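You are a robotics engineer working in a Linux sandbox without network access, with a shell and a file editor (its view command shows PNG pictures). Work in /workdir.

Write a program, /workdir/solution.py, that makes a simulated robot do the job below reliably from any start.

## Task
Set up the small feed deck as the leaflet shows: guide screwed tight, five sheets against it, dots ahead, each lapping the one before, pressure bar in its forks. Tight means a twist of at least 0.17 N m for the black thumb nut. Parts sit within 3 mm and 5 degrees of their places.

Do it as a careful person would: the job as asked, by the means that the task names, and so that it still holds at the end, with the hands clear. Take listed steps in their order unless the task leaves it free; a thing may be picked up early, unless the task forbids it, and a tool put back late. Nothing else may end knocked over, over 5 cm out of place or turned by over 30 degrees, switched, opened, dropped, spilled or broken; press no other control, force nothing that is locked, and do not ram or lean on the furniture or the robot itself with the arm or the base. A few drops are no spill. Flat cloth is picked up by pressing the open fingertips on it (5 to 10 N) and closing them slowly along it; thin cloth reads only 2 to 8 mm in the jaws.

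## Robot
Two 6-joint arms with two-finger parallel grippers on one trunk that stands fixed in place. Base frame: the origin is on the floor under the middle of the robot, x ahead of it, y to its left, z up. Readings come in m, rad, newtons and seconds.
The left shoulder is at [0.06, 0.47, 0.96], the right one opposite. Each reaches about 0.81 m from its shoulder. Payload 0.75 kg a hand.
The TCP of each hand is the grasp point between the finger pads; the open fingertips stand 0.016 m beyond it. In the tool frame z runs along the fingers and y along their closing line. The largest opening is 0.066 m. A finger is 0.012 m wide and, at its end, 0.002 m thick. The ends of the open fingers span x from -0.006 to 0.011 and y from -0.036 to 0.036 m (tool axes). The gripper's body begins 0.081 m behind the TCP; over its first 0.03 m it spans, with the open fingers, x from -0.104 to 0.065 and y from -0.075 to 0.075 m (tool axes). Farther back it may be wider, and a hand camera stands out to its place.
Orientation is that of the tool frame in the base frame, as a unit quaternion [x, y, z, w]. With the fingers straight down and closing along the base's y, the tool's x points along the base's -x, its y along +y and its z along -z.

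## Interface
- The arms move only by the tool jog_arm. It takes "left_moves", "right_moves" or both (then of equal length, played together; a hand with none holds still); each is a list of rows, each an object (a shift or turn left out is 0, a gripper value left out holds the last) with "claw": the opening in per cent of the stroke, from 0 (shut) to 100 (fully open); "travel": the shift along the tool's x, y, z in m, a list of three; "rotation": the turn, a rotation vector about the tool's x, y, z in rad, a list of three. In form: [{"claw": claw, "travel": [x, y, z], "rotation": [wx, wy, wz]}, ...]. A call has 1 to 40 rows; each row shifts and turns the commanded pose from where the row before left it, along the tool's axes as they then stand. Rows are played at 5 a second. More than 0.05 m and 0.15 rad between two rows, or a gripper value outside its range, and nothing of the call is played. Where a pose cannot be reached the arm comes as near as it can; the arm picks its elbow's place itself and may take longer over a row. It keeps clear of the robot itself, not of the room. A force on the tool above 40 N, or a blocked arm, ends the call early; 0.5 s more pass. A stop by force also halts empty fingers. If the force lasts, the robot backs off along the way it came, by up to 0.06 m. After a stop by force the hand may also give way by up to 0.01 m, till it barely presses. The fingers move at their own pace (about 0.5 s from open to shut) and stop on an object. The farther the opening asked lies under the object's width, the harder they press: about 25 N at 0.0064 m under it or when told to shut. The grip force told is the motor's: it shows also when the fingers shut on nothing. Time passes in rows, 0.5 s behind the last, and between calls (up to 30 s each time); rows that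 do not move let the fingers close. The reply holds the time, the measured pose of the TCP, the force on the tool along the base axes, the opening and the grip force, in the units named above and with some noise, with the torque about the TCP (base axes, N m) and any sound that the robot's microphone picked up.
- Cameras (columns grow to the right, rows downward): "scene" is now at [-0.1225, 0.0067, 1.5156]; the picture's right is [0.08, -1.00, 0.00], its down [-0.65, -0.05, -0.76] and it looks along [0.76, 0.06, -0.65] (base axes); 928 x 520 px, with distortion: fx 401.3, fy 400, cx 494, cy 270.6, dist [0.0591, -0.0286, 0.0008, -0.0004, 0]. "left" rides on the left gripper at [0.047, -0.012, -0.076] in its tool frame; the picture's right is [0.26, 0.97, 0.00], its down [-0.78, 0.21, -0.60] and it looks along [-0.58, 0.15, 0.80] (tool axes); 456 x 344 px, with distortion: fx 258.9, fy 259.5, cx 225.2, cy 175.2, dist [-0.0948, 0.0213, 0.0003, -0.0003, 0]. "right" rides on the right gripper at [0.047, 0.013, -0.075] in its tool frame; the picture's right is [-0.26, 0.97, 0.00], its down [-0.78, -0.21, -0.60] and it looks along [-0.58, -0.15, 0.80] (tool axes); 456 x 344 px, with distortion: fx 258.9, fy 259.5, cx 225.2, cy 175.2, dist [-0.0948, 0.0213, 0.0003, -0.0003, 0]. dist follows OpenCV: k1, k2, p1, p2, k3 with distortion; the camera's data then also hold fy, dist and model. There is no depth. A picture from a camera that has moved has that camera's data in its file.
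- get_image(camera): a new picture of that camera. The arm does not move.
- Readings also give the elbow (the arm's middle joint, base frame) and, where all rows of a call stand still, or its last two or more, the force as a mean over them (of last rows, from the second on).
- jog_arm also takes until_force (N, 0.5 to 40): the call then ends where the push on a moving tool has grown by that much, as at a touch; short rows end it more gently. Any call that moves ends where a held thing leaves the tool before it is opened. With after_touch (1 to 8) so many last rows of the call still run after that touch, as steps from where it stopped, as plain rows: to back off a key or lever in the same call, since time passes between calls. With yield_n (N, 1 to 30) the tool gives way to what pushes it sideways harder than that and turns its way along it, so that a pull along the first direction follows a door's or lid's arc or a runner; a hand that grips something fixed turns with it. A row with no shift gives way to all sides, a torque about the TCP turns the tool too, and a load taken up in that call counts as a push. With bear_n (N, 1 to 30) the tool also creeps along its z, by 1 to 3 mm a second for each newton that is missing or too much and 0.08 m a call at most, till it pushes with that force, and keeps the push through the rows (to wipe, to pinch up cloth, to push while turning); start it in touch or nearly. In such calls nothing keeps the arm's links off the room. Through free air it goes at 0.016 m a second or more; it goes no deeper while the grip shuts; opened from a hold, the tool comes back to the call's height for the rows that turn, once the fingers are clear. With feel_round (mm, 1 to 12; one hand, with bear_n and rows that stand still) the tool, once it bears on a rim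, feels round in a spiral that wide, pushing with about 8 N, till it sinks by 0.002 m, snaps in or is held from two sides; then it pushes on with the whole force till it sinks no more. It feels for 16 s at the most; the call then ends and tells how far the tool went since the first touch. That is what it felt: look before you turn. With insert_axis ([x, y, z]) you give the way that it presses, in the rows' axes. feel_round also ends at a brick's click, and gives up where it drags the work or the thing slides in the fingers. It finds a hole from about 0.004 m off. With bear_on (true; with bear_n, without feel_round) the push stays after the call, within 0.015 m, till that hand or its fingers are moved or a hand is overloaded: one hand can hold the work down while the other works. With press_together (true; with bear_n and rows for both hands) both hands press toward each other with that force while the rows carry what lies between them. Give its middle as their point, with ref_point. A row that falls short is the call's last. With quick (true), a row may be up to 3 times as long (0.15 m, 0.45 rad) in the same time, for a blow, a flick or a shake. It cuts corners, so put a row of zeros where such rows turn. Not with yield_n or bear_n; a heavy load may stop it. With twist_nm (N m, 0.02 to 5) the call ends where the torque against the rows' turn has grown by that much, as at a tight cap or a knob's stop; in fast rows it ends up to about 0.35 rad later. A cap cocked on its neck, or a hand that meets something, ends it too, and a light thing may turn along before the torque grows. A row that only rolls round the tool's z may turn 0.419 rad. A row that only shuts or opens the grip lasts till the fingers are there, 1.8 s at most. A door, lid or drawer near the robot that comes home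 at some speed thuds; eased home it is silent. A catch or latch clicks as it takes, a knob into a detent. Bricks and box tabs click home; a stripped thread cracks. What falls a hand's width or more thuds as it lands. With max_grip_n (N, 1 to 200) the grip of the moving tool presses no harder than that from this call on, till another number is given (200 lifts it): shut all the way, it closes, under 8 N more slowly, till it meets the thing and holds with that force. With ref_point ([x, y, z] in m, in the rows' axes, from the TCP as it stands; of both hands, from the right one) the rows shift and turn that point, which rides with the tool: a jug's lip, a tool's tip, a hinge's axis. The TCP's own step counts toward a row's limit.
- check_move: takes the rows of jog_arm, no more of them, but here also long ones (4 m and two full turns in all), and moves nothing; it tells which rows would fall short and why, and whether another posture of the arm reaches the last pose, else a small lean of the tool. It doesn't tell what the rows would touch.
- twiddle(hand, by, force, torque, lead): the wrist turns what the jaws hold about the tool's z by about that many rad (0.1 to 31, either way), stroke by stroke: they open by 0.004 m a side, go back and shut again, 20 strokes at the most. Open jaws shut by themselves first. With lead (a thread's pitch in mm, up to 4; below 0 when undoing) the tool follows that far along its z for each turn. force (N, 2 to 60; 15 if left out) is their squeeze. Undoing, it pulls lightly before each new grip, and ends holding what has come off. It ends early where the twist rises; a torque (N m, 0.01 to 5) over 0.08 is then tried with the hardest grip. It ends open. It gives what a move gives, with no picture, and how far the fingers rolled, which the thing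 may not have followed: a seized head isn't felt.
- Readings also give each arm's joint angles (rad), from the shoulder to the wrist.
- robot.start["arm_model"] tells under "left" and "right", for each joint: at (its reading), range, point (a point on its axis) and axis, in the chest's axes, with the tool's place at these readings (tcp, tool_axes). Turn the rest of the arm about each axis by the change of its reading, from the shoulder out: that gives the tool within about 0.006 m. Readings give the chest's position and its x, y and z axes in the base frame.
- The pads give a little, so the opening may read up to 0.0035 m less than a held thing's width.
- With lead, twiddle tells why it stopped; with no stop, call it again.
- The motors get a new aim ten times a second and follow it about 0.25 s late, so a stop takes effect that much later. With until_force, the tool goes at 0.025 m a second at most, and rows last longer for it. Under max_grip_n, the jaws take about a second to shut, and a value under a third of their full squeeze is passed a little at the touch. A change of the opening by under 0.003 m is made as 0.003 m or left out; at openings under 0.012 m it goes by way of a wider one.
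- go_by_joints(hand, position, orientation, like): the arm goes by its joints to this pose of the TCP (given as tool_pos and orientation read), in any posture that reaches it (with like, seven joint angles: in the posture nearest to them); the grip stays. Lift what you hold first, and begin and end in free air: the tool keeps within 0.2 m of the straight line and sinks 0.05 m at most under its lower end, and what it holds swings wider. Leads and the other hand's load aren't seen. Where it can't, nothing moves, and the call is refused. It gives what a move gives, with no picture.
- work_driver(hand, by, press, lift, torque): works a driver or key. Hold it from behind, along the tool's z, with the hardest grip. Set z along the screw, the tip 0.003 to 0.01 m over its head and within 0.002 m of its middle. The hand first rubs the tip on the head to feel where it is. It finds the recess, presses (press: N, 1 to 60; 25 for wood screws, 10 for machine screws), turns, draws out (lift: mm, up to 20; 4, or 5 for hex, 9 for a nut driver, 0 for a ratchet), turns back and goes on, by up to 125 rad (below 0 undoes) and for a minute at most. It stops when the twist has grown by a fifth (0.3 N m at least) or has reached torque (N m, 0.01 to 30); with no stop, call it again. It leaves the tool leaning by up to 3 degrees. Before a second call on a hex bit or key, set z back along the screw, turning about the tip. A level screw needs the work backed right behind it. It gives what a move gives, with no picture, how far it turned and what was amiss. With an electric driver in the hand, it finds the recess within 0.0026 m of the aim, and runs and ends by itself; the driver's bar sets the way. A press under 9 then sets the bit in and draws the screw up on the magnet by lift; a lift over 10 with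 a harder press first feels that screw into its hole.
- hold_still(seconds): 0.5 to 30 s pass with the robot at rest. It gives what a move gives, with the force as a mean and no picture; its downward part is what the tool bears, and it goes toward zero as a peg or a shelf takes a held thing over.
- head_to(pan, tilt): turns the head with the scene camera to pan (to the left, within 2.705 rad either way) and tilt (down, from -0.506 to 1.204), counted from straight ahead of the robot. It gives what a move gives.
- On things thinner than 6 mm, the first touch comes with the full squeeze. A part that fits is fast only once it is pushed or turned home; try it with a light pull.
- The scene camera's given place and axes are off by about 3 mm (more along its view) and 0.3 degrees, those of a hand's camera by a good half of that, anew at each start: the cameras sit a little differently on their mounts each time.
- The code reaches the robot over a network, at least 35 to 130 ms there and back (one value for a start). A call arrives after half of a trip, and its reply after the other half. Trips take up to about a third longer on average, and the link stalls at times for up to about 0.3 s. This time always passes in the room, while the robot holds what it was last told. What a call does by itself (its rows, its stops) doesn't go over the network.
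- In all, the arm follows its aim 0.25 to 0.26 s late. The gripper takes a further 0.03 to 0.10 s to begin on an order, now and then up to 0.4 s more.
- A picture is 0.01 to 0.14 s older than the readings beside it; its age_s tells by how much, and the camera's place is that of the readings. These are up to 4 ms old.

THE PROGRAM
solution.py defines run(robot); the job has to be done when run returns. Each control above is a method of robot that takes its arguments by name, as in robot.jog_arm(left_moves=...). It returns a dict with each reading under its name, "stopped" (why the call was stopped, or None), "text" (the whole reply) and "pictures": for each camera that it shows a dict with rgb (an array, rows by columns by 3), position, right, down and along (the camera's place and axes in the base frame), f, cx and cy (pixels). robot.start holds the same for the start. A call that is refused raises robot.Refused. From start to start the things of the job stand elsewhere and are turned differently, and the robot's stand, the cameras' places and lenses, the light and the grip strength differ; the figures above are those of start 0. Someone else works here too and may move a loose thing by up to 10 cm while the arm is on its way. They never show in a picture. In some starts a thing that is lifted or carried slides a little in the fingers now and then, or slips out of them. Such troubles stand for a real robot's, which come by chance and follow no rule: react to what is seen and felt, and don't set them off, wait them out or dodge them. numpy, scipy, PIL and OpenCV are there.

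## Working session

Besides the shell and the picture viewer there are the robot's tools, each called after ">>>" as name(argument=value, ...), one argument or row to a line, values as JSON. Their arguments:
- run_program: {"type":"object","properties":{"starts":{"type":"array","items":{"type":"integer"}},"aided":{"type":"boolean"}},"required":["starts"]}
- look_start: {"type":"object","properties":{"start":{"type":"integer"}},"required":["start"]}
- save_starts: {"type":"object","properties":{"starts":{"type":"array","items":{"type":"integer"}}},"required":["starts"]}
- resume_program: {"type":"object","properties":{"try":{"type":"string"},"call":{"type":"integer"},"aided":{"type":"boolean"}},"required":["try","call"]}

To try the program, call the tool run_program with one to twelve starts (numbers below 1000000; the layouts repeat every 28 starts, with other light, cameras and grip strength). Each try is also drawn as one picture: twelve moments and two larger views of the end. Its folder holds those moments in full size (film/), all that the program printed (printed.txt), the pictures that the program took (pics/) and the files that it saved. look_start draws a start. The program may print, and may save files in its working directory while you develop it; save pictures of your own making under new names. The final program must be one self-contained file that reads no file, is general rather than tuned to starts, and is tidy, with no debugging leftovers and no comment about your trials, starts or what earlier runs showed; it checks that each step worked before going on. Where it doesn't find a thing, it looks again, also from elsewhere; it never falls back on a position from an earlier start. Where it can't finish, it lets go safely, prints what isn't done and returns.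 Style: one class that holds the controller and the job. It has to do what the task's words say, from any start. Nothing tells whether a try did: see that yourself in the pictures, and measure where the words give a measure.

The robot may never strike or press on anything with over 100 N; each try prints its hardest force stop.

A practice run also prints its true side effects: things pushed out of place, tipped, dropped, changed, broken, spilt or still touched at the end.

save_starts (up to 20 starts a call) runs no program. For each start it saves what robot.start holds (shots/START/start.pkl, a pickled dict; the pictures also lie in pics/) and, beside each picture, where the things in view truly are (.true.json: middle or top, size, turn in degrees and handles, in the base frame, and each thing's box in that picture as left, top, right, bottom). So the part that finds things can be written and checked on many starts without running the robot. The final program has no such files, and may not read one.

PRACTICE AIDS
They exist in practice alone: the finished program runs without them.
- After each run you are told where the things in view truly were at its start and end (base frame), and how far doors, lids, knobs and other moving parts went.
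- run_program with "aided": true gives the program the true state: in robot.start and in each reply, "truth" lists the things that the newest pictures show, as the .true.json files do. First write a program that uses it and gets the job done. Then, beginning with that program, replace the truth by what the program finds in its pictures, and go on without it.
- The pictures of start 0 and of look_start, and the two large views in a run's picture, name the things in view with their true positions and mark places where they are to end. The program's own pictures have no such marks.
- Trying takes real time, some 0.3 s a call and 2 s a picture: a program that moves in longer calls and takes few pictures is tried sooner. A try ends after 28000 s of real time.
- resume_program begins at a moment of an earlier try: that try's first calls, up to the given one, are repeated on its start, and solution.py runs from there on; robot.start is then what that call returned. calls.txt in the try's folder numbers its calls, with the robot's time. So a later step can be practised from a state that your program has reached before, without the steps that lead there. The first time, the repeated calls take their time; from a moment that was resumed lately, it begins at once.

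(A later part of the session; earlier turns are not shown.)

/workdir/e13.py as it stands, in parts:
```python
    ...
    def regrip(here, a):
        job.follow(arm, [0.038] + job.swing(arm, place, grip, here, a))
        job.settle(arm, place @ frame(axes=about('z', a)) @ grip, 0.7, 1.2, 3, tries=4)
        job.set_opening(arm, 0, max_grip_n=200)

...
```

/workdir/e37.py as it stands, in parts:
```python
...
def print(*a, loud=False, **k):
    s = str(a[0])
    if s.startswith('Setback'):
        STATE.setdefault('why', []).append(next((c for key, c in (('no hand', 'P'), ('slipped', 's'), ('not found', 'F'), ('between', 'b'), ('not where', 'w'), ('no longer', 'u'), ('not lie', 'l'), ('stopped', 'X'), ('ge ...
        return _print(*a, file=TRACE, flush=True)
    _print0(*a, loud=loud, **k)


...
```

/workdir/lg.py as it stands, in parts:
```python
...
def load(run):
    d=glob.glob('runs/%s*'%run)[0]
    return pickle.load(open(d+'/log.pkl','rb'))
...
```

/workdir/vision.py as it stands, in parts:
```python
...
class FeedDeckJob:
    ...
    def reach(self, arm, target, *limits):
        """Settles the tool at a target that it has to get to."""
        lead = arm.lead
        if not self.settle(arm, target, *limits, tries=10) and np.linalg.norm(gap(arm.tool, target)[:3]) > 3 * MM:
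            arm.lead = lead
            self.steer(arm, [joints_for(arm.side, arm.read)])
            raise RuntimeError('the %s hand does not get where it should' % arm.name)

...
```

```bash
cd /workdir && ls runs | grep 076; for s in 21 12; do echo == $s; cat runs/076_start$s/printed.txt | head -30; done; awk "/#### step 10 /{f=1} f" runs/076_start21/trace.txt | grep -v "steer\|held \|  pic \|travel\|settle" | head -60
```

```text
076_start12
076_start15
076_start21
076_start23
076_start3
076_start6
== 21
nut [  10. -188.    7.  180.    0.]
   step 2 OK  55
nut [  65. -234.    7.  136.    0.]
   step 4 OK  31
sheet 0 [-13.  -1.   0.   3.   0.]
   step 6 OK >> 52
sheet 1 [-14. -10.   0.   3.   0.]
   step 7 OK />PL 78
sheet 2 [-8. -5.  2.  4.  3.]
   step 8 OK L 32
sheet 3 [-2. -3.  2. -1.  3.]
   step 9 OK >>>>l>> 148
sheet 4 [-13.  -6.   0.   1.   0.]
   step 10 FAILED //////X//////X//////X//////X//////X//////X//////X//////X//////X//////X//////X//////X//////X//////X 181
g. n. n. b[-81,-349,-44] s[1,2,0] s[-2,1,0] s[-1,-1,0] s. s[-12,-5,-2]
calls 941 pictures 161 cpu 798 t 2347
== 12
nut [-56. -39.  48. -26.  90.]
   step 2 OK s 54
nut [-85. -34.  43. 101. 180.]
   step 4 OK s 75
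sheet 0 [-13.  -3.   0.   4.   0.]
   step 6 OK >>> 70
sheet 1 [ -1. -11.   2.  -1.   3.]
   step 7 FAILED >>l///////////P///////////P/??//??//?? 153
g. n. n. b[-83,-349,-44] s[1,-2,0] s[-8,-2,-2] s[37,-2,-2] s[82,-2,-2] s[127,-2,-2]
calls 934 pictures 114 cpu 380 t 1797
#### step 10 sheet 5
  [732-732] plan left cost 0.4 staged False grip [  2.    0.   13.5   0.  180.    0. ] end [-80.1  -29.8   47.03   6.53  -6.53 -89.83]
  [734-734] recognise True sheet [-64.16 189.82   8.96   0.03  -0.14   1.88] err [-1.1 -0.9 -0.3  0.   0.1  1.   0.9]
  [732-743] pick 
  [748-750] let_go 
  [748-750] free_hands 
sheet 4 [-13.  -6.   0.   1.   0.]
== checkpoint s10 at call 753, t 1558
  [757-757] make_out_nut False sheet [-92.79 -34.52  41.1    0.02  -0.03 -89.62] err [ -0.6  -1.   -0.4   0.    0.  -90.  -90.6]
  [757-757] recognise True sheet [-92.76 -35.2   41.31   0.09  -0.25 -89.62] err [ -0.7  -0.4  -0.6   0.    0.2 -90.  -90.6]
  [753-757] search None sheet [-92.76 -35.2   41.31   0.09  -0.25 -89.62] err [ -0.7  -0.4  -0.6   0.    0.2 -90.  -90.6]
  [757-757] lies_at False sheet [-92.76 -35.2   41.31   0.09  -0.25 -89.62] err [ -0.7  -0.4  -0.6   0.    0.2 -90.  -90.6]
  [757-757] nudge False sheet [-92.76 -35.2   41.31   0.09  -0.25 -89.62] err [ -0.7  -0.4  -0.6   0.    0.2 -90.  -90.6]
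  [757-757] plan inf
  [757-757] plan right cost 4.1 staged False grip [ 64.    0.   13.5 180.   -0.    0. ] end [-80.01 -29.8   47.16   2.6   -2.6  -89.97]
  [757-757] shove False sheet [-92.76 -35.2   41.1    0.     0.   -89.62] err [ -0.7  -0.4  -0.4   0.    0.  -90.  -90.6]
  [757-757] plan left cost 0.4 staged False grip [  2.    0.   13.5   0.  180.    0. ] end [-80.1  -29.8   47.03   6.53  -6.53 -89.83]
  [757-757] shove False sheet [-92.76 -35.2   41.1    0.     0.   -89.62] err [ -0.7  -0.4  -0.4   0.    0.  -90.  -90.6]
  [757-757] plan left cost 0.5 staged False grip [ -8.    0.   13.5   0.  180.    0. ] end [-80.1  -29.8   47.03   6.53  -6.53 -89.83]
  [757-757] shove False sheet [-92.76 -35.2   41.1    0.     0.   -89.62] err [ -0.7  -0.4  -0.4   0.    0.  -90.  -90.6]
  [757-757] plan right cost 2.2 staged False grip [ 43.    0.   13.5 180.   -0.    0. ] end [-80.01 -29.8   47.16   2.6   -2.6  -89.97]
  [757-757] shove False sheet [-92.76 -35.2   41.1    0.     0.   -89.62] err [ -0.7  -0.4  -0.4   0.    0.  -90.  -90.6]
  [757-757] plan left cost 0.4 staged False grip [  2.    0.   13.5   0.  180.    0. ] end [-80.1  -29.8   47.03   6.53  -6.53 -89.83]
  [757-757] shove False sheet [-92.76 -35.2   41.1    0.     0.   -89.62] err [ -0.7  -0.4  -0.4   0.    0.  -90.  -90.6]
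  [757-757] plan right cost 0.8 staged False grip [  11.89   -0.     15.71 -176.69    0.     34.35] end [-80.1  -29.8   47.03   6.53  -6.53 -89.83]
  [757-757] shove False sheet [-92.76 -35.2   41.1    0.     0.   -89.62] err [ -0.7  -0.4  -0.4   0.    0.  -90.  -90.6]
  [757-757] plan right cost 1.3 staged False grip [  28.12   -0.     15.02 -179.01    0.     18.82] end [-80.01 -29.8   47.16   2.6   -2.6  -89.97]
   [765] jog_arm stopped: stopped in row 1 (left hand): the force on the tool passed its limit at 56 N (the readings are from after the stop); the commanded pose is now the measured one
  [757-765] shove raised the left arm was stopped: stopped in row 1 (left hand): the force on the tool passed its limit at 56 N (the readings are from after the stop); the commanded pose is now the measured one
  [757-765] work_free raised the left arm was stopped: stopped in row 1 (left hand): the force on the tool passed its limit at 56 N (the readings are from after the stop); the commanded pose is now the measured one
Setback: the left arm was stopped: stopped in row 1 (left hand): the force on the tool passed its limit at 56 N (the readings are from after the stop); the commanded pose is now the measured one.
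  [765-767] let_go 
  [765-767] free_hands 
  [772-772] lies_at False sheet [-92.76 -35.2   41.1    0.     0.   -89.62] err [ -0.7  -0.4  -0.4   0.    0.  -90.  -90.6]
  [772-772] nudge False sheet [-92.76 -35.2   41.1    0.     0.   -89.62] err [ -0.7  -0.4  -0.4   0.    0.  -90.  -90.6]
  [772-772] plan inf
  [772-772] plan right cost 4.1 staged False grip [ 64.    0.   13.5 180.   -0.    0. ] end [-80.01 -29.8   47.16   2.6   -2.6  -89.97]
  [772-772] shove False sheet [-92.76 -35.2   41.1    0.     0.   -89.62] err [ -0.7  -0.4  -0.4   0.    0.  -90.  -90.6]
  [772-772] plan left cost 0.4 staged False grip [  2.    0.   13.5   0.  180.    0. ] end [-80.1  -29.8   47.03   6.53  -6.53 -89.83]
  [772-772] shove False sheet [-92.76 -35.2   41.1    0.     0.   -89.62] err [ -0.7  -0.4  -0.4   0.    0.  -90.  -90.6]
  [772-772] plan left cost 0.5 staged False grip [ -8.    0.   13.5   0.  180.    0. ] end [-80.1  -29.8   47.03   6.53  -6.53 -89.83]
  [772-772] shove False sheet [-92.76 -35.2   41.1    0.     0.   -89.62] err [ -0.7  -0.4  -0.4   0.    0.  -90.  -90.6]
  [772-772] plan right cost 2.2 staged False grip [ 43.    0.   13.5 180.   -0.    0. ] end [-80.01 -29.8   47.16   2.6   -2.6  -89.97]
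  [772-772] shove False sheet [-92.76 -35.2   41.1    0.     0.   -89.62] err [ -0.7  -0.4  -0.4   0.    0.  -90.  -90.6]
  [772-772] plan left cost 0.4 staged False grip [  2.    0.   13.5   0.  180.    0. ] end [-80.1  -29.8   47.03   6.53  -6.53 -89.83]
  [772-772] shove False sheet [-92.76 -35.2   41.1    0.     0.   -89.62] err [ -0.7  -0.4  -0.4   0.    0.  -90.  -90.6]
  [772-772] plan right cost 0.8 staged False grip [  11.89   -0.     15.71 -176.69    0.     34.35] end [-80.1  -29.8   47.03   6.53  -6.53 -89.83]
  [772-772] shove False sheet [-92.76 -35.2   41.1    0.     0.   -89.62] err [ -0.7  -0.4  -0.4   0.    0.  -90.  -90.6]
  [772-772] plan right cost 1.3 staged False grip [  28.12   -0.     15.02 -179.01    0.     18.82] end [-80.01 -29.8   47.16   2.6   -2.6  -89.97]
   [777] jog_arm stopped: stopped in row 1 (left hand): the force on the tool passed its limit at 45 N (the readings are from after the stop); the commanded pose is now the measured one
  [772-777] shove raised the left arm was stopped: stopped in row 1 (left hand): the force on the tool passed its limit at 45 N (the readings are from after the stop); the commanded pose is now the measured one
  [772-777] work_free raised the left arm was stopped: stopped in row 1 (left hand): the force on the tool passed its limit at 45 N (the readings are from after the stop); the commanded pose is now the measured one
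Setback: the left arm was stopped: stopped in row 1 (left hand): the force on the tool passed its limit at 45 N (the readings are from after the stop); the commanded pose is now the measured one.
  [777-779] let_go 
  [777-779] free_hands 
  [784-784] lies_at False sheet [-92.76 -35.2   41.1    0.     0.   -89.62] err [ -0.7  -0.4  -0.4   0.    0.  -90.  -90.6]
  [784-784] plan inf
  [784-784] plan right cost 4.1 staged False grip [ 64.    0.   13.5 180.   -0.    0. ] end [-80.01 -29.8   47.16   2.6   -2.6  -89.97]
  [784-784] shove False sheet [-92.76 -35.2   41.1    0.     0.   -89.62] err [ -0.7  -0.4  -0.4   0.    0.  -90.  -90.6]
  [784-784] plan left cost 0.4 staged False grip [  2.    0.   13.5   0.  180.    0. ] end [-80.1  -29.8   47.03   6.53  -6.53 -89.83]
```

```bash
cd /workdir && cat arm.py && cat ff.py && cat t7.py
```

```text
# ---------------------------------------------------------------- the arms

DOWN = np.diag([-1.0, 1.0, -1.0])
FULL_OPENING = 0.066
PAD = np.array([2, 0, 10]) * MM
WRIST_REACH = 0.594
JOINT_LOW = np.array([-3.0, -1.75, 0.3, -2.0, 0.25, -2.95])
JOINT_HIGH = np.array([3.0, 1.19, 2.95, 2.0, 2.12, 2.95])
JOINT_PLAY = np.array([0.0045, 0.011, 0.0075, 0.003, 0.003, 0.008])
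SAG = np.array([0, -0.02, -0.006, 0, 0, 0])
JOINT_LEVER = np.array([0.5, 0.55, 0.35, 0.2, 0.2, 0.06])

# Lines on the outline of an open finger (tool axes, mm): for the one farther from the camera, and the nearer one.
OUTLINE = ((((-2.86, 33, 12), (-14.17, 33, -42)), ((0, 33, 16.42), (7, 33, 16.41)),
            ((9.3, 33.24, 13), (17.2, 48.86, -25))),
           (((-1.62, 33, 12), (-6.46, 33, -42)), ((0, 33, 15.39), (7, 33, 15.05)),
            ((9.3, 34.63, 13), (17.2, 50.14, -25))))


def shoulder_of(side):
    return np.array([0.06, -0.47 * side, 0.96])


def forward(side, joints):
    """The tool's pose at these joint angles, and how it shifts and turns with each of them."""
    shoulder = shoulder_of(side)
    upper = about('z', side * joints[0]) @ about('y', joints[1])
    fore = upper @ about('y', joints[2])
    rolled = fore @ about('z', side * joints[3])
    hand = rolled @ about('y', joints[4]) @ about('z', side * joints[5])
    elbow = shoulder + upper @ [0.06, 0, 0.3]
    wrist = elbow + 0.3 * fore[:, 2]
    tool = wrist + 0.2 * hand[:, 2]
    axes = np.array([side * UP, upper[:, 1], upper[:, 1], side * fore[:, 2], rolled[:, 1], side * hand[:, 2]])
    levers = tool - np.array([shoulder, shoulder, elbow, wrist, wrist, wrist])
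    return frame(tool, hand), np.c_[np.cross(axes, levers), axes].T


def wrist_of(side, pose):
    return pose[:3, 3] - 0.2 * pose[:3, 2] - shoulder_of(side)


def joints_for(side, pose):
    wrist, upper, crank = wrist_of(side, pose), np.hypot(0.3, 0.06), np.arctan2(0.06, 0.3)
    heading = np.arctan2(wrist[1], wrist[0])
    bend = np.arccos(np.clip((wrist @ wrist - upper ** 2 - 0.09) / (0.6 * upper), -1, 1))
    lean = np.arctan2(np.hypot(*wrist[:2]), wrist[2]) - np.arctan2(0.3 * np.sin(bend), upper + 0.3 * np.cos(bend))
    hand = (about('z', heading) @ about('y', lean + bend)).T @ pose[:3, :3]
    return np.array([side * heading, lean - crank, bend + crank, side * np.arctan2(hand[1, 2], hand[0, 2]),
                     np.arccos(np.clip(hand[2, 2], -1, 1)), side * np.arctan2(hand[2, 1], -hand[2, 0])])


def drawn_in(side, pose, limit):
    """The pose, moved level toward the shoulder as far as needed to reach it."""
    wrist = wrist_of(side, pose)
    excess = np.hypot(*wrist[:2]) - np.sqrt(limit ** 2 - wrist[2] ** 2)
    return shifted(pose, -max(excess, 0) * unit(wrist * [1, 1, 0]))


def tool_axes(heading, pitch=0.0, roll=0.0):
    """Fingers down, then pitched ahead and rolled to the left, for a hand that faces this heading."""
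    return about('z', heading) @ about('x', roll) @ about('y', -pitch) @ DOWN


def way_out(tool):
    """The direction nearest to straight up in which the fingers slide off what is between them."""
    return unit(UP - tool[2, 1] * tool[:3, 1])


def between(start, end, pace, turn_pace=0.12):
    """Poses at even steps on the straight way to the end."""
    step = gap(start, end)
    count = int(max(np.linalg.norm(step[:3]) / pace, np.linalg.norm(step[3:]) / turn_pace)) + 1
    return [nudged(start, step * (i + 1) / count, start[:3, 3]) for i in range(count)]


def hand_points(opening):
    """Points on the hand (tool axes), and how far each should keep from things."""
    points = []
    for z in (16, 12, 8, 3, -3, -10, -18, -28, -38, -48, -58, -66):
        back, front = np.interp(-z, (-16, 66), (-5, -17)), np.interp(-z, (-16, 25, 50, 66), (9, 18, 30, 24))
        thickness = np.interp(-z, (-16, 25, 45), (2, 16, 27))
        points += [(x, side * (opening / MM / 2 + y), z) for x in (back, (back + front) / 2, front)
                   for y in (0, thickness) for side in (-1, 1)]
    points += [(x, y, z) for x in (-30, 0, 30) for y in np.arange(-75, 76, 15) for z in (-81, -100)]
    points += [(x, y, z) for x in (-104, -70, 48, 65) for y in (-30, -10, 10, 30) for z in (-81, -111)]
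    points += [(x, y, z) for x in (-35, 35) for y in (-35, 35) for z in (-140, -170, -200)]
    points = np.array(points) * MM
    return points, np.interp(-points[:, 2], (-0.016, 0.02, 0.08), (0.8 * MM, 3 * MM, 6 * MM))


OPEN_HAND = hand_points(FULL_OPENING)[0]
SHUT_TIPS = np.array([(x, side * (2 + 0.34 * up), 16 - up) for up in np.arange(0, 12, 0.5) for side in (-1, 1)
                      for x in np.linspace(-5 - 0.15 * up, 9 + 0.22 * up, 21)]) * MM


def grip_at(x, y, floor, heading, pitch):
    """The tool's pose with the pads at a place (mm) and the fingertips down to a level; angles in degrees."""
    axes = tool_axes(np.radians(heading), np.radians(pitch))
    height = floor + 6 * abs(axes[2, 2]) + 7 * abs(axes[2, 0])
    return frame(np.array([x, y, height]) * MM - axes @ PAD, axes)


def outline_edges(view, tool, near_side):
    """The open fingers' outline as expected edges."""
    points, pixels, normals = [], [], []
    for side in (-1, 1):
        middle = project(view, carry(tool, np.array([5, 36 * side, -5]) * MM))
        for ends, count in zip(OUTLINE[int(side == near_side)], (16, 5, 12)):
            line = carry(tool, np.linspace(*np.array(ends) * [1, side, 1] * MM, count))
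            spots = project(view, line)
            normal = unit(np.gradient(spots, axis=0))[:, ::-1] * [-1, 1]
            points.append(line), pixels.append(spots)
            normals.append(normal * np.sign(((spots - middle) * normal).sum()))
    shade = np.ones((sum(map(len, points)), 3))
    return SimpleNamespace(points=np.vstack(points), pixels=np.vstack(pixels), normals=np.vstack(normals),
                           outer=110 * shade, inner=30 * shade)


def mount_from_fingers(views, mount):
    """Where the camera truly sits on the tool, from pictures that show the open fingers."""
    mount = mount.copy()
    for reach in (14, 10, 6, 4, 3, 2):
        firmness, pull = np.eye(3) / (3 * MM) ** 2, np.zeros(3)
        for view in views:
            view = SimpleNamespace(**{**vars(view), 'pose': mount})
            edges = outline_edges(view, np.eye(4), np.sign(mount[1, 3]))
            offsets, sureness = find_edges(view, edges, reach)
            slopes = edge_slopes(view, edges, np.zeros(3))[:, :3]
            weights = sureness / (1 + (offsets / (0.5 * reach)) ** 2) ** 2 * (edges.pixels[:, 1] < len(view.rgb) - 5)
            firmness += slopes.T @ (slopes * weights[:, None])
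            pull += slopes.T @ (weights * offsets)
        mount[:3, 3] -= np.linalg.solve(firmness, pull)
    return mount
from rp2 import *
VERB[0]=False
def mk(kind,pose,**k):
    p=SimpleNamespace(kind=kind, solids=kind.solids, pose=pose, home=None, goal=None, task=None,lost=False, elusive=False, placed=False, landmark=False, turns=0.0, trail=np.zeros(2), decoys=[], bad_grips=[], slides=[]); vars(p).update(k); return p
def fake(x,y,yaw=0,nuts=True):
    job=job_for(''); job.deck=pose_at(x,y,736,yaw); job.arms=[new_arm('left',-1,mount_of('left')),new_arm('right',1,mount_of('right'))]
    job.parts=[mk(KINDS.guide,job.deck@GUIDE_PLACE)]+[mk(KINDS.nut,job.on_thread(s,THREAD)) for s in STUDS[:2*nuts]]
    return job
if __name__=='__main__':
  from multiprocessing import Pool
  def row(d):
    job=fake(*d); s=mk(KINDS.sheet,None); job.parts.append(s); out='%s '%(d,)
    for x in (40,55,65,75,85,92,98,104,108,114):
        s.pose=job.let_down(s,job.deck@pose_at(x,-30,50,-90))
        p=job.plan(s,job.sheet_place(0)); out+=' %d:%s'%(x,'-' if p.cost==np.inf else '%.0f%s'%(p.cost,p.arm.name[0]))
    return out
  with Pool(4) as P:
    for r in P.map(row,[(575,-100),(544,-93),(527,-50),(527,-150),(493,52),(491,3),(450,-50),(380,0)]): print(r)
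from ff import *
import time
def best(job,s,way):
    length=np.linalg.norm(way)+PUSH_GAP; w=length*unit(way); P=job.tips_behind(s,way)
    O=[(c+strain(a,p)+strain(a,shifted(p,w)),a.name,i,p) for i,(c,p) in enumerate(P) for a in job.arms]
    for c,a,i,p in sorted(O,key=lambda o:o[0]):
        if c<np.inf and all(job.clear(shifted(p,k*w),0,s,shifted(s.pose,k*w)) for k in (0,.25,.5,.75,1)):
            j=i%216
            return '%.0f%s(a%d h%d p%d d%d)'%(c,a[0],i//216,-180+30*(j//18),(0,14,26,36,45,53)[j//3%6],j%3)
    return '-'
for d in [(575,-100),(527,-50),(493,52),(380,0)]:
  for layer in (0,1):
    job=fake(*d); s=mk(KINDS.sheet,None,task=layer); 
    if layer: job.parts.append(mk(KINDS.sheet,job.sheet_place(0)))
    job.parts.append(s); place=job.sheet_place(layer)
    for dx,dy,dyaw in ((-30,-5,4),(-14,0,3),(-4,-2,0),(0,-2.4,0),(3,0,0),(8,0,0),(15,-1,0)):
        s.pose=job.let_down(s,job.deck@pose_at(100.3-45*layer+dx,-29.8+dy,50,-90+dyaw)); t=time.time()
        print(d,layer,(dx,dy,dyaw),[(str((w[:2]*1000).round(1)),best(job,s,w)) for w in job.mending_ways(s,place)],'%.1f'%(time.time()-t))
```

```bash
cd /workdir && awk "/#### step 10 /{f=1} f" runs/076_start21/trace.txt | grep -n "steer\|  pic \|travel\|settle\|stopped" | sed -n 10,45p | cut -c1-220; grep -n "deck" runs/076_start21/trace.txt | head -3; sed -n 760,768p runs/076_start21/calls.txt | cut -c1-250; ls runs/076_start21/pics | tail -40 | head -20
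```

```text
13:         steer 735 want [10,74,24,5,-87,-2] miss [2,4,-4,5,0,-3] lead [7,-23,-3,-1,4,4] way [1,1,1,1,-1,0] reach 427
14:         steer 736 want [-2,-2,0,-3,5,0] miss [3,1,3,-4,3,0] lead [6,-26,0,-6,4,4] way [-1,-1,0,-1,1,0] reach 429
15:         steer 737 want [-2,-2,0,0,-7,0] miss [1,-1,-2,0,1,-1] lead [3,-27,0,-2,1,4] way [-1,-1,0,0,-1,0] reach 428
16:  [735-737] settle True [ 0.47 -0.81  0.74  0.05 -0.1  -0.42]
17:      pic 127 left fit SHEET share 0.94 n 352 step [-0.4  0.1  0.3 -0.1  0.1 -0. ]
18:         steer 739 want [-2,34,4,3,-35,2] miss [2,-4,1,-3,-4,0] lead [2,-27,0,-2,0,4] way [-1,1,1,1,-1,0] reach 426
19:      pic 128 left fit SHEET share 0.93 n 331 step [ 0.1 -0.   0.2 -0.1 -0.1 -0.1]
20:         steer 741 want [-2,9,6,0,-15,0] miss [0,3,-4,0,4,0] lead [1,-24,-1,0,3,4] way [-1,1,1,0,-1,0] reach 425
21:  [740-741] settle True [ 0.3  -0.28 -0.15 -0.04 -0.23 -0.19]
22:         steer 742 want [0,0,0,0,0,0] miss [0,0,1,1,1,-1] lead [0,-26,3,0,0,4] way [0,0,0,0,0,0] reach 426
24:         steer 743 want [0,-57,-3,0,60,0] miss [0,2,0,4,6,-6] lead [0,-26,3,0,0,4] way [0,-1,-1,0,1,0] reach 428
27:         steer 744 want [406,271,-688,-125,329,-1149] miss [-1,-4,7,-2,-8,6] lead [0,-28,3,-1,-4,4] way [1,1,1,-1,-1,1] reach 546
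28:  [743-744] travel 
29:      pic 129 left fit DECK share 0.86 n 54 step [-0.3 -0.1  0.1  0.  -0.1  0.1]
30:      pic 129 left fit SHEET share 0.91 n 245 step [-0.1 -0.4  0.5  0.5  0.3  0.1]
31:      pic 129 left fit SHEET share 0.91 n 245 step [-0.1 -0.4  0.5  0.5  0.4  0.1]
34:         steer 746 want [27,1,62,-9,-66,40] miss [-3,4,-3,6,0,-4] lead [1,-25,3,0,-3,4] way [1,1,1,-1,-1,1] reach 537
35:  [746-746] settle True [ 0.79  0.08 -1.08 -0.14  0.26  0.1 ]
36:         steer 750 want [4,-74,-36,6,110,-11] miss [1,5,8,-2,-2,1] lead [3,-26,5,-4,-3,8] way [1,-1,-1,1,1,-1] reach 543
39:         steer 751 want [-1141,-1119,747,120,446,404] miss [-7,-7,10,5,-11,-8] lead [3,-29,-1,-3,-1,7] way [-1,1,-1,1,1,-1] reach 408
42:      pic 131 scene fit SHEET share 0.49 n 197 step [-9.6 -1.4 -1.6 -0.3 -0.1 -0.3]
43:      pic 131 scene fit SHEET share 0.29 n 88 step [-2.3  0.9 -0.7  0.   0.2 -0.3]
44:      pic 131 scene fit SHEET share 0.37 n 162 step [ 2.1 -0.   0.2  0.  -0.2 -0.3]
45:      pic 131 scene fit SHEET share 0.37 n 162 step [ 2.6 -0.1  0.3  0.  -0.2 -0.6]
46:      pic 131 scene fit SHEET share 0.31 n 138 step [ 1.8 -0.   0.2 -0.  -0.2 -0. ]
47:      pic 131 scene fit SHEET share 0.37 n 162 step [ 3.   0.2  0.4  0.  -0.2 -0.8]
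48:      pic 131 scene fit SHEET share 0.94 n 404 step [ 1.4 -0.  -0.9 -0.   0.9  0.3]
49:      pic 131 scene fit SHEET share 0.71 n 350 step [ 0.7  0.3 -0.2 -0.   0.1  0.5]
50:      pic 131 scene fit SHEET share 0.53 n 248 step [-1.4 -0.9  0.3 -1.4 11.9 -1.7]
51:      pic 131 scene fit SHEET share 0.53 n 301 step [-0.1 -0.1 -0.1 -0.1 -0.1  2.2]
52:      pic 131 scene fit SHEET share 0.51 n 206 step [ 1.  -1.4 -0.7 -0.2  0.4  3.2]
53:      pic 131 scene fit SHEET share 0.37 n 162 step [ 0.1 -0.  -0.1  0.  -0.2 -0.2]
54:      pic 131 scene fit SHEET share 0.26 n 80 step [-2.3  1.2 -0.6  0.1  0.1 -1.1]
55:      pic 131 scene fit SHEET share 0.29 n 88 step [-2.2  1.  -0.6  0.   0.2 -0.4]
56:      pic 131 scene fit SHEET share 0.36 n 162 step [ 2.4 -0.1  0.3  0.  -0.2 -0.3]
57:      pic 131 scene fit SHEET share 0.37 n 162 step [ 2.9 -0.1  0.4  0.  -0.2 -0.6]
1:#### step 0 finding the deck and the parts
760 1634.3 s jog_arm
761 1635.1 s jog_arm
762 1635.8 s jog_arm
763 1637.2 s jog_arm
764 1638.0 s jog_arm
765 1638.9 s jog_arm
766 1639.9 s jog_arm
767 1642.2 s jog_arm
768 1643.1 s jog_arm
868_left.json
868_left.png
878_scene.json
878_scene.png
880_left.json
880_left.png
891_scene.json
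891_scene.png
893_left.json
893_left.png
904_scene.json
904_scene.png
906_left.json
906_left.png
917_scene.json
917_scene.png
919_left.json
919_left.png
930_scene.json
930_scene.png
```

```bash
cd /workdir && awk "/#### step 7 /{f=1} f" runs/076_start12/trace.txt | grep -v "steer\|held \|  pic \|travel\|settle" | cut -c1-170 | uniq | awk '!/shove False|plan (left|right)/' | head -50
```

```text
#### step 7 sheet 2
  [727-727] recognise True sheet [-65.6  275.08   8.62  -0.08   0.09  -1.39] err [ 1.4 -1.4  0.1  0.   0.1  0.  -0.8]
  [724-737] pick 
  [748-750] let_go 
  [753-753] recognise True sheet [-100.12  -35.86   41.33    0.24    0.01  -89.62] err [ -0.2  -0.1  -0.6   0.    0.2 -89.  -89. ]
  [750-762] pick 
  [769-771] let_go 
  [769-771] free_hands 
sheet 1 [ -1. -11.   2.  -1.   3.]
== checkpoint s7 at call 774, t 1434
  [778-778] make_out_nut False sheet [ 56.16 -40.1   42.69   2.76  -2.68 -90.77] err [ -1.5  -0.5   0.    3.    3.5 -90.  -90.2]
  [778-778] recognise True sheet [ 54.96 -39.81  42.61   2.7   -2.54 -90.65] err [ -0.3  -0.7   0.1   3.    3.3 -90.  -90.1]
  [774-778] search None sheet [ 54.96 -39.81  42.61   2.7   -2.54 -90.65] err [ -0.3  -0.7   0.1   3.    3.3 -90.  -90.1]
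  [780-780] recognise True sheet [ 54.95 -40.02  42.74   2.79  -2.54 -90.66] err [ -0.3  -0.5  -0.    3.    3.4 -90.  -90.1]
  [778-780] lies_at False sheet [ 54.95 -40.02  42.74   2.79  -2.54 -90.66] err [ -0.3  -0.5  -0.    3.    3.4 -90.  -90.1]
  [795-797] let_go 
  [780-797] shove True sheet [ 54.95 -28.6   42.59   2.59  -2.5  -90.66] err [ -7.2  -3.    0.1   3.    3.2 -85.  -90.1]
  [799-799] recognise True sheet [ 48.31 -31.31  42.52   2.26  -2.24 -85.97] err [ -0.6  -0.2   0.2   3.    2.9 -85.  -85.4]
  [813-815] let_go 
  [799-815] shove True sheet [ 48.31 -28.6   42.48   2.24  -2.26 -85.97] err [ -3.5  -1.9  -1.8   0.    2.9 -88.  -85.4]
  [817-817] recognise True sheet [ 45.13 -30.27  41.16   0.11   0.01 -88.38] err [ -0.4  -0.2  -0.5   0.    0.1 -88.  -87.8]
  [780-817] nudge True sheet [ 45.13 -30.27  41.16   0.11   0.01 -88.38] err [ -0.4  -0.2  -0.5   0.    0.1 -88.  -87.8]
  [819-819] recognise True sheet [ 44.95 -30.29  41.2    0.12  -0.03 -88.37] err [ -0.3  -0.2  -0.5   0.    0.1 -88.  -87.8]
  [817-819] lies_at False sheet [ 44.95 -30.29  41.2    0.12  -0.03 -88.37] err [ -0.3  -0.2  -0.5   0.    0.1 -88.  -87.8]
Setback: the sheet does not lie at its place.
  [819-819] free_hands 
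  [824-824] recognise True sheet [ 45.12 -30.26  41.13   0.1    0.01 -88.36] err [ -0.4  -0.2  -0.4   0.    0.1 -88.  -87.8]
  [822-824] lies_at False sheet [ 45.12 -30.26  41.13   0.1    0.01 -88.36] err [ -0.4  -0.2  -0.4   0.    0.1 -88.  -87.8]
  [824-824] nudge False sheet [ 45.12 -30.26  41.13   0.1    0.01 -88.36] err [ -0.4  -0.2  -0.4   0.    0.1 -88.  -87.8]
  [824-824] plan inf
  [824-824] plan inf
  [824-824] plan inf
  [824-824] work_free None sheet [ 45.12 -30.26  41.1    0.     0.   -88.36] err [ -0.4  -0.2  -0.4   0.    0.  -88.  -87.8]
Setback: no hand can take the sheet to its place.
  [824-824] free_hands 
  [831-831] make_out_nut False sheet [ 46.05 -30.2   41.09  -0.03   0.04 -88.63] err [ -1.4  -0.3  -0.4   0.    0.  -88.  -88. ]
  [831-831] recognise True sheet [ 45.09 -30.25  41.15   0.1    0.01 -88.4 ] err [ -0.4  -0.2  -0.4   0.    0.1 -88.  -87.8]
  [827-831] search None sheet [ 45.09 -30.25  41.15   0.1    0.01 -88.4 ] err [ -0.4  -0.2  -0.4   0.    0.1 -88.  -87.8]
  [833-833] recognise True sheet [ 45.16 -30.32  41.19   0.12  -0.   -88.39] err [ -0.5  -0.1  -0.5   0.    0.1 -88.  -87.8]
  [831-833] lies_at False sheet [ 45.16 -30.32  41.19   0.12  -0.   -88.39] err [ -0.5  -0.1  -0.5   0.    0.1 -88.  -87.8]
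  [833-833] plan inf
  [833-833] plan inf
  [833-833] plan inf
  [833-833] work_free None sheet [ 45.16 -30.32  41.1    0.     0.   -88.39] err [ -0.5  -0.1  -0.4   0.    0.  -88.  -87.8]
Setback: no hand can take the sheet to its place.
  [833-833] free_hands 
  [840-840] make_out_nut False sheet [ 46.06 -30.23  41.09  -0.03   0.04 -88.63] err [ -1.4  -0.2  -0.4   0.    0.  -88.  -88. ]
  [840-840] recognise True sheet [ 45.12 -30.26  41.14   0.11   0.   -88.38] err [ -0.4  -0.2  -0.4   0.    0.1 -88.  -87.8]
  [836-840] search None sheet [ 45.12 -30.26  41.14   0.11   0.   -88.38] err [ -0.4  -0.2  -0.4   0.    0.1 -88.  -87.8]
  [842-842] recognise True sheet [ 44.94 -30.27  41.13   0.09   0.01 -88.38] err [ -0.2  -0.2  -0.4   0.    0.1 -88.  -87.8]
```

```bash
cd /workdir && grep -n "Setback" runs/076_start12/trace.txt | tail -5 | cut -c1-200; awk "/#### step 10 /{f=1} f" runs/076_start21/trace.txt | grep -B14 -m1 "jog_arm stopped" | cut -c1-200; ls runs/076_start21/pics | grep -E "^(75|76)"; grep -n "deck" runs/076_start21/printed.txt; python3 - <<'E'
import pickle
for s in (21,12,3,6,15,23):
    try:
        import glob
        f=sorted(glob.glob('/workdir/runs/076_start%d/ck_1.pkl'%s))[0]
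        d=pickle.load(open(f,'rb'))
        print(s,type(d), (d['deck'] if isinstance(d,dict) and 'deck' in d else d[0]['deck'])[:3,3])
    except Exception as e: print(s,e)
E
```

```text
2374:Setback: the right arm did not follow.
2429:Setback: the right arm did not follow.
2433:Setback: the right arm did not follow.
2491:Setback: the right arm did not follow.
2495:Setback: the right arm did not follow.
  [757-757] plan left cost 0.4 staged False grip [  2.    0.   13.5   0.  180.    0. ] end [-80.1  -29.8   47.03   6.53  -6.53 -89.83]
  [757-757] shove False sheet [-92.76 -35.2   41.1    0.     0.   -89.62] err [ -0.7  -0.4  -0.4   0.    0.  -90.  -90.6]
  [757-757] plan right cost 0.8 staged False grip [  11.89   -0.     15.71 -176.69    0.     34.35] end [-80.1  -29.8   47.03   6.53  -6.53 -89.83]
  [757-757] shove False sheet [-92.76 -35.2   41.1    0.     0.   -89.62] err [ -0.7  -0.4  -0.4   0.    0.  -90.  -90.6]
  [757-757] plan right cost 1.3 staged False grip [  28.12   -0.     15.02 -179.01    0.     18.82] end [-80.01 -29.8   47.16   2.6   -2.6  -89.97]
         steer 758 want [-158,17,33,1,-56,2342] miss [-1,-7,0,0,1,0] lead [3,-23,-9,-4,7,7] way [-1,1,1,1,-1,1] reach 494
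  [757-758] travel 
      pic 133 left fit DECK share 0.88 n 237 step [-0.2  0.1 -0.5 -0.  -0.1 -0.1]
         steer 760 want [0,62,22,1,-75,-3] miss [-3,4,-5,-2,0,3] lead [3,-18,-9,-4,6,7] way [0,1,1,0,-1,0] reach 489
         steer 761 want [4,-2,2,1,4,0] miss [-4,2,0,-1,11,1] lead [3,-21,-5,-4,6,7] way [1,-1,1,0,1,0] reach 488
         steer 762 want [4,-2,0,0,-10,0] miss [1,1,2,-1,0,0] lead [6,-22,-5,-4,2,7] way [1,-1,0,0,-1,0] reach 490
  [760-762] settle True [-0.82  0.03 -0.74  0.28  0.11  0.04]
         steer 763 want [-2,24,9,2,-38,-4] miss [2,-21,-9,-3,20,4] lead [5,-22,-5,-4,2,7] way [-1,1,1,1,-1,0] reach 487
         steer 764 want [-1,19,24,0,-45,0] miss [0,-27,-9,2,23,-2] lead [3,-6,2,-2,-14,7] way [-1,1,1,0,-1,0] reach 482
   [765] jog_arm stopped: stopped in row 1 (left hand): the force on the tool passed its limit at 56 N (the readings are from after the stop); the commanded pose is now the measured one
750_left.json
750_left.png
752_left.json
752_left.png
21 'int' object is not subscriptable
12 'int' object is not subscriptable
3 'int' object is not subscriptable
6 'int' object is not subscriptable
15 'int' object is not subscriptable
23 'int' object is not subscriptable
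```

```bash
cd /workdir && cat devlib.py | head -150
```

```text
# ================================================================ development only
import pickle, time, copy, traceback, os
np.set_printoptions(suppress=True, precision=2, linewidth=200)
LOG = []      # pictures
STATE = {'calls': 0}
_print = print
TRACE = open('trace.txt', 'w')


def print(*a, loud=False, **k):
    _print(*a, file=TRACE, flush=True, **k)
    if loud or STATE.get('loud', True) or str(a[0]).startswith(('Setback', 'Not done', 'The feed')):
        _print(*a, **k)


def mm(pose):
    return np.r_[pose[:3, 3] * 1000, np.degrees(turn_of(pose))]


def gmm(a, b):
    g = gap(a, b)
    return np.r_[g[:3] * 1000, np.degrees(g[3:])]


RNG = np.random.default_rng()


def inject(kw):
    job = STATE.get('job')
    arm = next((a for a in job.arms if a.held), None) if job else None
    if arm is None:
        STATE['fuse'] = None
        return False
    rows = kw.get(arm.name + '_moves')
    kind = arm.held.kind
    if STATE.get('fuse') is None:
        go = RNG.random() < DROPS.get(kind.name, 0) and STATE.get('dropped', 0) < DROPS.get('max', 5) and STATE.get('n' + kind.name, 0) < DROPS.get('each', 3)
        STATE['fuse'] = int(RNG.integers(*DROPS.get('rows', (2, 26)))) if go else 10 ** 6
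    if not rows or 'bear_n' in kw:
        return False
    if STATE['fuse'] >= len(rows):
        STATE['fuse'] -= len(rows)
        return False
    k = STATE['fuse']
    STATE['fuse'] = 10 ** 6
    STATE['dropped'] = STATE.get('dropped', 0) + 1
    STATE['n' + kind.name] = STATE.get('n' + kind.name, 0) + 1
    rows = [dict(r) for r in rows[:k + 3]]
    rows[k]['claw'] = min(100.0, 100 * (kind.width + 0.012) / 0.066)
    kw[arm.name + '_moves'] = rows + [{}, {'claw': 0.0}]
    print('   INJECT drop of %s at call %d row %d' % (kind.name, STATE['calls'] + 1, k))
    STATE.setdefault('drops', []).append(kind.name[0])
    return True


class Spy:
    def __init__(self, robot):
        self._r = robot
        self.start = robot.start
        self.Refused = robot.Refused
        self.last = robot.start
        self.truth = robot.start.get('truth')

    def __getattr__(self, name):
        f = getattr(self._r, name)

        def call(**kw):
            cut = inject(kw) if name == 'jog_arm' else False
            r = f(**kw)
            if cut:
                r['stopped'] = 'the held thing has left the tool (injected)'
            STATE['calls'] += 1
            if 'truth' in r:
                self.truth = r['truth']
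            if name == 'get_image':
                LOG.append(dict(call=STATE['calls'], cam=kw['camera'], picture=r['pictures'][kw['camera']], truth=r.get('truth'), fits=[],
                                last={k: v for k, v in self.last.items() if k not in ('pictures', 'truth', 'text')}))
            elif 'time_s' in r:
                self.last = r
                if r.get('stopped'):
                    print('   [%d] %s stopped: %s' % (STATE['calls'], name, r['stopped']))
                if 'out of reach' in r['text']:
                    print('   [%d] CLIP %s' % (STATE['calls'], [l for l in r['text'].split('\n') if 'out of reach' in l][0][-110:]))
                if 'sound' in r and r['sound']:
                    print('   [%d] sound: %s' % (STATE['calls'], r['sound']))
            return r
        return call


_fit_edges = fit_edges


def fit_edges(view, fitted, others, pivot, spread, *a, **k):
    r = _fit_edges(view, fitted, others, pivot, spread, *a, **k)
    for i in range(len(LOG) - 1, max(-1, len(LOG) - 8), -1):
        e = LOG[i]
        if e['picture']['rgb'].shape == view.rgb.shape and np.array_equal(e['picture']['rgb'][::40, ::40], view.rgb[::40, ::40]):
            name = next((n for n in ('DECK', 'GUIDE', 'FITTED_GUIDE', 'NUT', 'SHEET', 'BAR') if len(globals()[n]) == len(fitted[0][0]) and np.allclose(globals()[n][0].high, fitted[0][0][0].high)), '?')
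            e['fits'].append(dict(name=name, pose=view.pose.copy(), hidden=view.hidden, fitted=copy.deepcopy([p for _, p in fitted]), step=r.step, share=r.share, count=r.count,
                                  pivot=np.array(pivot), spread=spread,
                                  px=r.edges.pixels if hasattr(r, 'edges') else np.zeros((0, 2)), good=r.good))
            if STATE.get('verbose', True):
                print('      pic %d %s fit %s share %.2f n %d step %s' % (i, e['cam'], name, r.share, r.count, np.r_[r.step[:3] * 1000, np.degrees(r.step[3:])].round(1)))
            break
    return r


def checkpoint(job, name):
    state = {k: v for k, v in vars(job).items() if k != 'robot'}
    pickle.dump((STATE['calls'], state), open('ck_%s.pkl' % name, 'wb'))
    print('== checkpoint %s at call %d, t %.0f' % (name, STATE['calls'], job.robot.last['time_s']))


def restore(cls, robot, path):
    job = cls.__new__(cls)
    STATE['calls'], state = pickle.load(open(path, 'rb'))
    vars(job).update(state)
    job.robot = robot
    for p in job.parts:
        p.kind = getattr(KINDS, p.kind.name)
        vars(p).setdefault('elusive', False), vars(p).setdefault('turns', 0.0), vars(p).setdefault('slides', []), vars(p).setdefault('trail', np.zeros(2))
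    return job


def part_of(job, name, i=0):
    return [p for p in job.parts if p.kind.name == name][i]


def ondeck(job, pose):
    return mm(inverse(job.deck) @ pose)


def truth_of(job, name, near=None):
    T = [t for t in (job.robot.truth or []) if name in t['name']]
    if near is not None:
        T.sort(key=lambda t: np.linalg.norm(np.array(t['centre']) - near))
    return T


def run(robot):
    spy = Spy(robot)
    t0 = time.process_time()
    try:
        dev_run(spy)
    except Exception:
        print(traceback.format_exc()[-700:], loud=True)
    finally:
        pickle.dump(LOG, open('log.pkl', 'wb'))
```

```bash
cd /workdir
for s in 23 15 3 6; do echo == $s; grep -v "^calls" runs/076_start$s/printed.txt | cut -c1-150; done; awk "/#### step 4 /{f=1} f" runs/076_start23/trace.txt | grep -v "steer\|held \|  pic \|travel\|settle\|free_hands\|let_go" | cut -c1-170 | head -50
```

```text
== 23
nut [ -93. -106.   47.  -53.   32.]
   step 2 OK wwwwbb 145
   step 4 FAILED uwwPwwbww 114
g. n. n[124,0,0] b[-82,-349,-44] s[-165,220,-32] s[-120,220,-34] s[-75,220,-34] s[-30,220,-34] s[15,220,-34]
== 15
nut [-108. -186.   13.  157.   90.]
   step 2 OK u 99
nut [ -19. -141.   11. -128.   48.]
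   step 4 FAILED FFFFwnFF 270
g. n. n[-3,20,2] b[-83,-349,-44] s[-165,220,-32] s[-120,220,-34] s[-75,220,-34] s[-30,220,-34] s[15,220,-34]
== 3
   step 1 OK w 47
nut [ -12. -265.    7.   89.    0.]
   step 2 OK s 52
nut [-46.  12.  48. -64.  26.]
   step 4 OK wF 102
sheet 0 [-13.   0.   0.  -4.   0.]
   step 6 OK X>>>> 112
setup the sheet slipped out of the fingers
   step 7 OK ssL 87
sheet 2 [-15.  -2.   0.  -4.   0.]
   step 8 FAILED />P>/l/XsLnFFFFFF 309
g. n. n. b[-82,-349,-44] s. s[-23,-4,-2] s. s[45,0,1] s[90,0,1]
== 6
   step 1 OK s 55
setup the nut slipped out of the fingers
   step 2 OK  32
setup the nut is not where it should be
   step 4 OK  55
setup the sheet slipped out of the fingers
   step 6 OK sL 66
sheet 1 [  4. -13.   2.   1.   3.]
   step 7 OK >>X>lL 107
sheet 2 [-18.  -7.   0.   0.   0.]
   step 8 OK L 34
sheet 3 [-11.  -4.   2.  -2.   2.]
   step 9 OK L 37
setup the sheet slipped out of the fingers
   step 10 OK L 38
g. n. n. b[0,2,0] s. s. s. s. s.
#### step 4 the near nut on its stud
  [359-359] plan inf
== checkpoint s4 at call 359, t 864
  [359-359] lies_at False nut [-215.57  328.27    5.96    0.05    3.09   -1.93] err None
  [359-359] plan left cost 2.2 staged False grip [  1.23   0.    20.82   0.   170.     0.  ] end [-77.6  90.   55.    0.    0.    0. ]
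  [361-361] recognise True nut [-215.96  326.83    5.92    0.06    3.11   -1.93] err None
  [359-364] pick raised the nut is no longer under the hand
Setback: the nut is no longer under the hand.
  [373-373] make_out_nut False nut [-229.48  387.54   -6.     -0.03    0.02   -0.  ] err None
  [373-373] recognise True nut [-226.52  399.86   -6.      0.01   -0.01   -0.  ] err None
  [369-373] search None nut [-226.52  399.86   -6.      0.01   -0.01   -0.  ] err None
  [373-373] lies_at False nut [-226.52  399.86   -6.      0.01   -0.01   -0.  ] err None
  [373-373] plan left cost 3.9 staged False grip [   7.73    0.     19.86   -0.   -150.     -0.  ] end [-77.6  90.   55.    0.    0.   60. ]
  [375-375] recognise False nut [-226.52  399.86   -6.      0.01   -0.01   -0.  ] err None
  [373-375] pick raised the nut is not where it should be
Setback: the nut is not where it should be.
  [384-384] make_out_nut False nut [-233.3   384.76    0.49   -0.03    0.01   -0.  ] err None
  [384-384] recognise True nut [-243.48  371.54    0.45   -0.04    0.02   -0.  ] err None
  [380-384] search None nut [-243.48  371.54    0.45   -0.04    0.02   -0.  ] err None
  [384-384] lies_at False nut [-243.48  371.54    0.45   -0.04    0.02   -0.  ] err None
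  [384-384] plan left cost 3.9 staged False grip [   7.73    0.     19.86   -0.   -150.     -0.  ] end [-77.6  90.   55.    0.    0.   60. ]
  [386-386] recognise False nut [-243.48  371.54    0.45   -0.04    0.02   -0.  ] err None
  [384-386] pick raised the nut is not where it should be
Setback: the nut is not where it should be.
  [395-395] make_out_nut False nut [-233.2   384.82    0.49   -0.03    0.01    0.  ] err None
  [395-395] recognise False nut [-233.2   384.82    0.49   -0.03    0.01    0.  ] err None
  [397-397] make_out_nut True tipped [-243.87  393.43    6.      0.     -0.     63.47] err None
  [397-397] recognise True tipped [-244.35  393.36    6.      0.02   -0.02   67.36] err None
  [391-397] search None tipped [-244.35  393.36    6.      0.02   -0.02   67.36] err None
  [397-397] lies_at False tipped [-244.35  393.36    6.      0.02   -0.02   67.36] err None
  [397-397] plan inf
  [397-397] plan inf
  [397-397] plan inf
  [397-397] plan inf
  [397-397] plan inf
  [397-397] plan inf
  [397-397] plan inf
  [397-397] plan inf
  [397-397] plan inf
  [397-397] plan inf
  [397-397] plan inf
  [397-397] plan inf
  [397-397] plan inf
  [397-397] plan inf
  [397-397] plan inf
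  [397-397] plan inf
  [397-397] plan inf
  [397-397] plan inf
  [397-397] plan inf
  [397-397] plan inf
```

```bash
cd /workdir && sed -n 2366,2375p runs/076_start12/trace.txt | cut -c1-200;  sed -n 2424,2434p runs/076_start12/trace.txt | cut -c1-200; python3 - <<'E'
import pickle,glob,numpy as np
F=[]
for f in sorted(glob.glob('/workdir/runs/076_start*/log.pkl'))+sorted(glob.glob('/workdir/runs/062_start*/log.pkl'))[:6]:
    L=pickle.load(open(f,'rb'))
    for e in L:
        if e['cam']!='scene' and e['cam']+'_wrist_force' in e['last']: F.append(e['last'][e['cam']+'_wrist_force'])
F=np.array(F); print(len(F)); print(np.percentile(F,[0,0.1,1,5,50,95,99,99.9,100],axis=0).round(1).T); print(np.percentile(np.linalg.norm(F,axis=1),[50,95,99,99.9,100]))
E
```

```text
         steer 866 want [-13,5,-5,-3,-2,-7] miss [13,-1,-4,2,9,3] lead [-70,0,-8,-24,-21,-1] way [-1,1,-1,-1,-1,-1] reach 579
  [865-866] settle raised the right arm did not follow
  [842-866] shove raised the right arm did not follow
  [842-866] work_free raised the right arm did not follow
Setback: the right arm did not follow.
         steer 868 want [0,-59,-55,4,113,-9] miss [-91,27,23,-28,-45,-20] lead [0,0,0,0,0,0] way [0,-1,-1,1,1,-1] reach 584
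  [866-868] let_go raised the right arm did not follow
  [866-868] free_hands raised the right arm did not follow
Setback: the right arm did not follow.
         steer 870 want [1,-39,-92,5,131,-12] miss [5,-8,-4,1,-1,-1] lead [0,0,0,0,0,0] way [1,-1,-1,1,1,-1] reach 590
         steer 894 want [-21,4,-7,-5,0,0] miss [21,-4,5,9,2,1] lead [-57,-12,-13,-8,-8,2] way [-1,1,-1,-1,0,0] reach 546
         steer 895 want [-20,4,-6,-9,0,0] miss [20,-3,3,11,3,-2] lead [-73,-9,-17,-15,-8,2] way [-1,1,-1,-1,0,0] reach 547
  [893-895] settle raised the right arm did not follow
  [877-895] shove raised the right arm did not follow
  [877-895] work_free raised the right arm did not follow
Setback: the right arm did not follow.
         steer 897 want [0,-78,-28,23,103,-31] miss [-97,28,-6,-33,-12,9] lead [0,0,0,0,0,0] way [0,-1,-1,1,1,-1] reach 549
  [895-897] let_go raised the right arm did not follow
  [895-897] free_hands raised the right arm did not follow
Setback: the right arm did not follow.
         steer 899 want [1,-61,-57,21,116,-32] miss [0,-10,-7,7,2,-15] lead [0,0,0,0,0,0] way [1,-1,-1,1,1,-1] reach 556
1329
[[-12.  -11.6 -10.6  -9.2  -0.1   6.7  10.6  12.8  13.1]
 [-12.1 -11.7 -10.2  -7.7  -0.1   7.5  10.3  11.8  12.1]
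 [ -4.9  -4.7  -3.7  -2.2   1.    2.9   3.5   4.4   4.9]]
[ 5.03090449 12.51814554 14.27482745 15.16539754 15.95399636]
```

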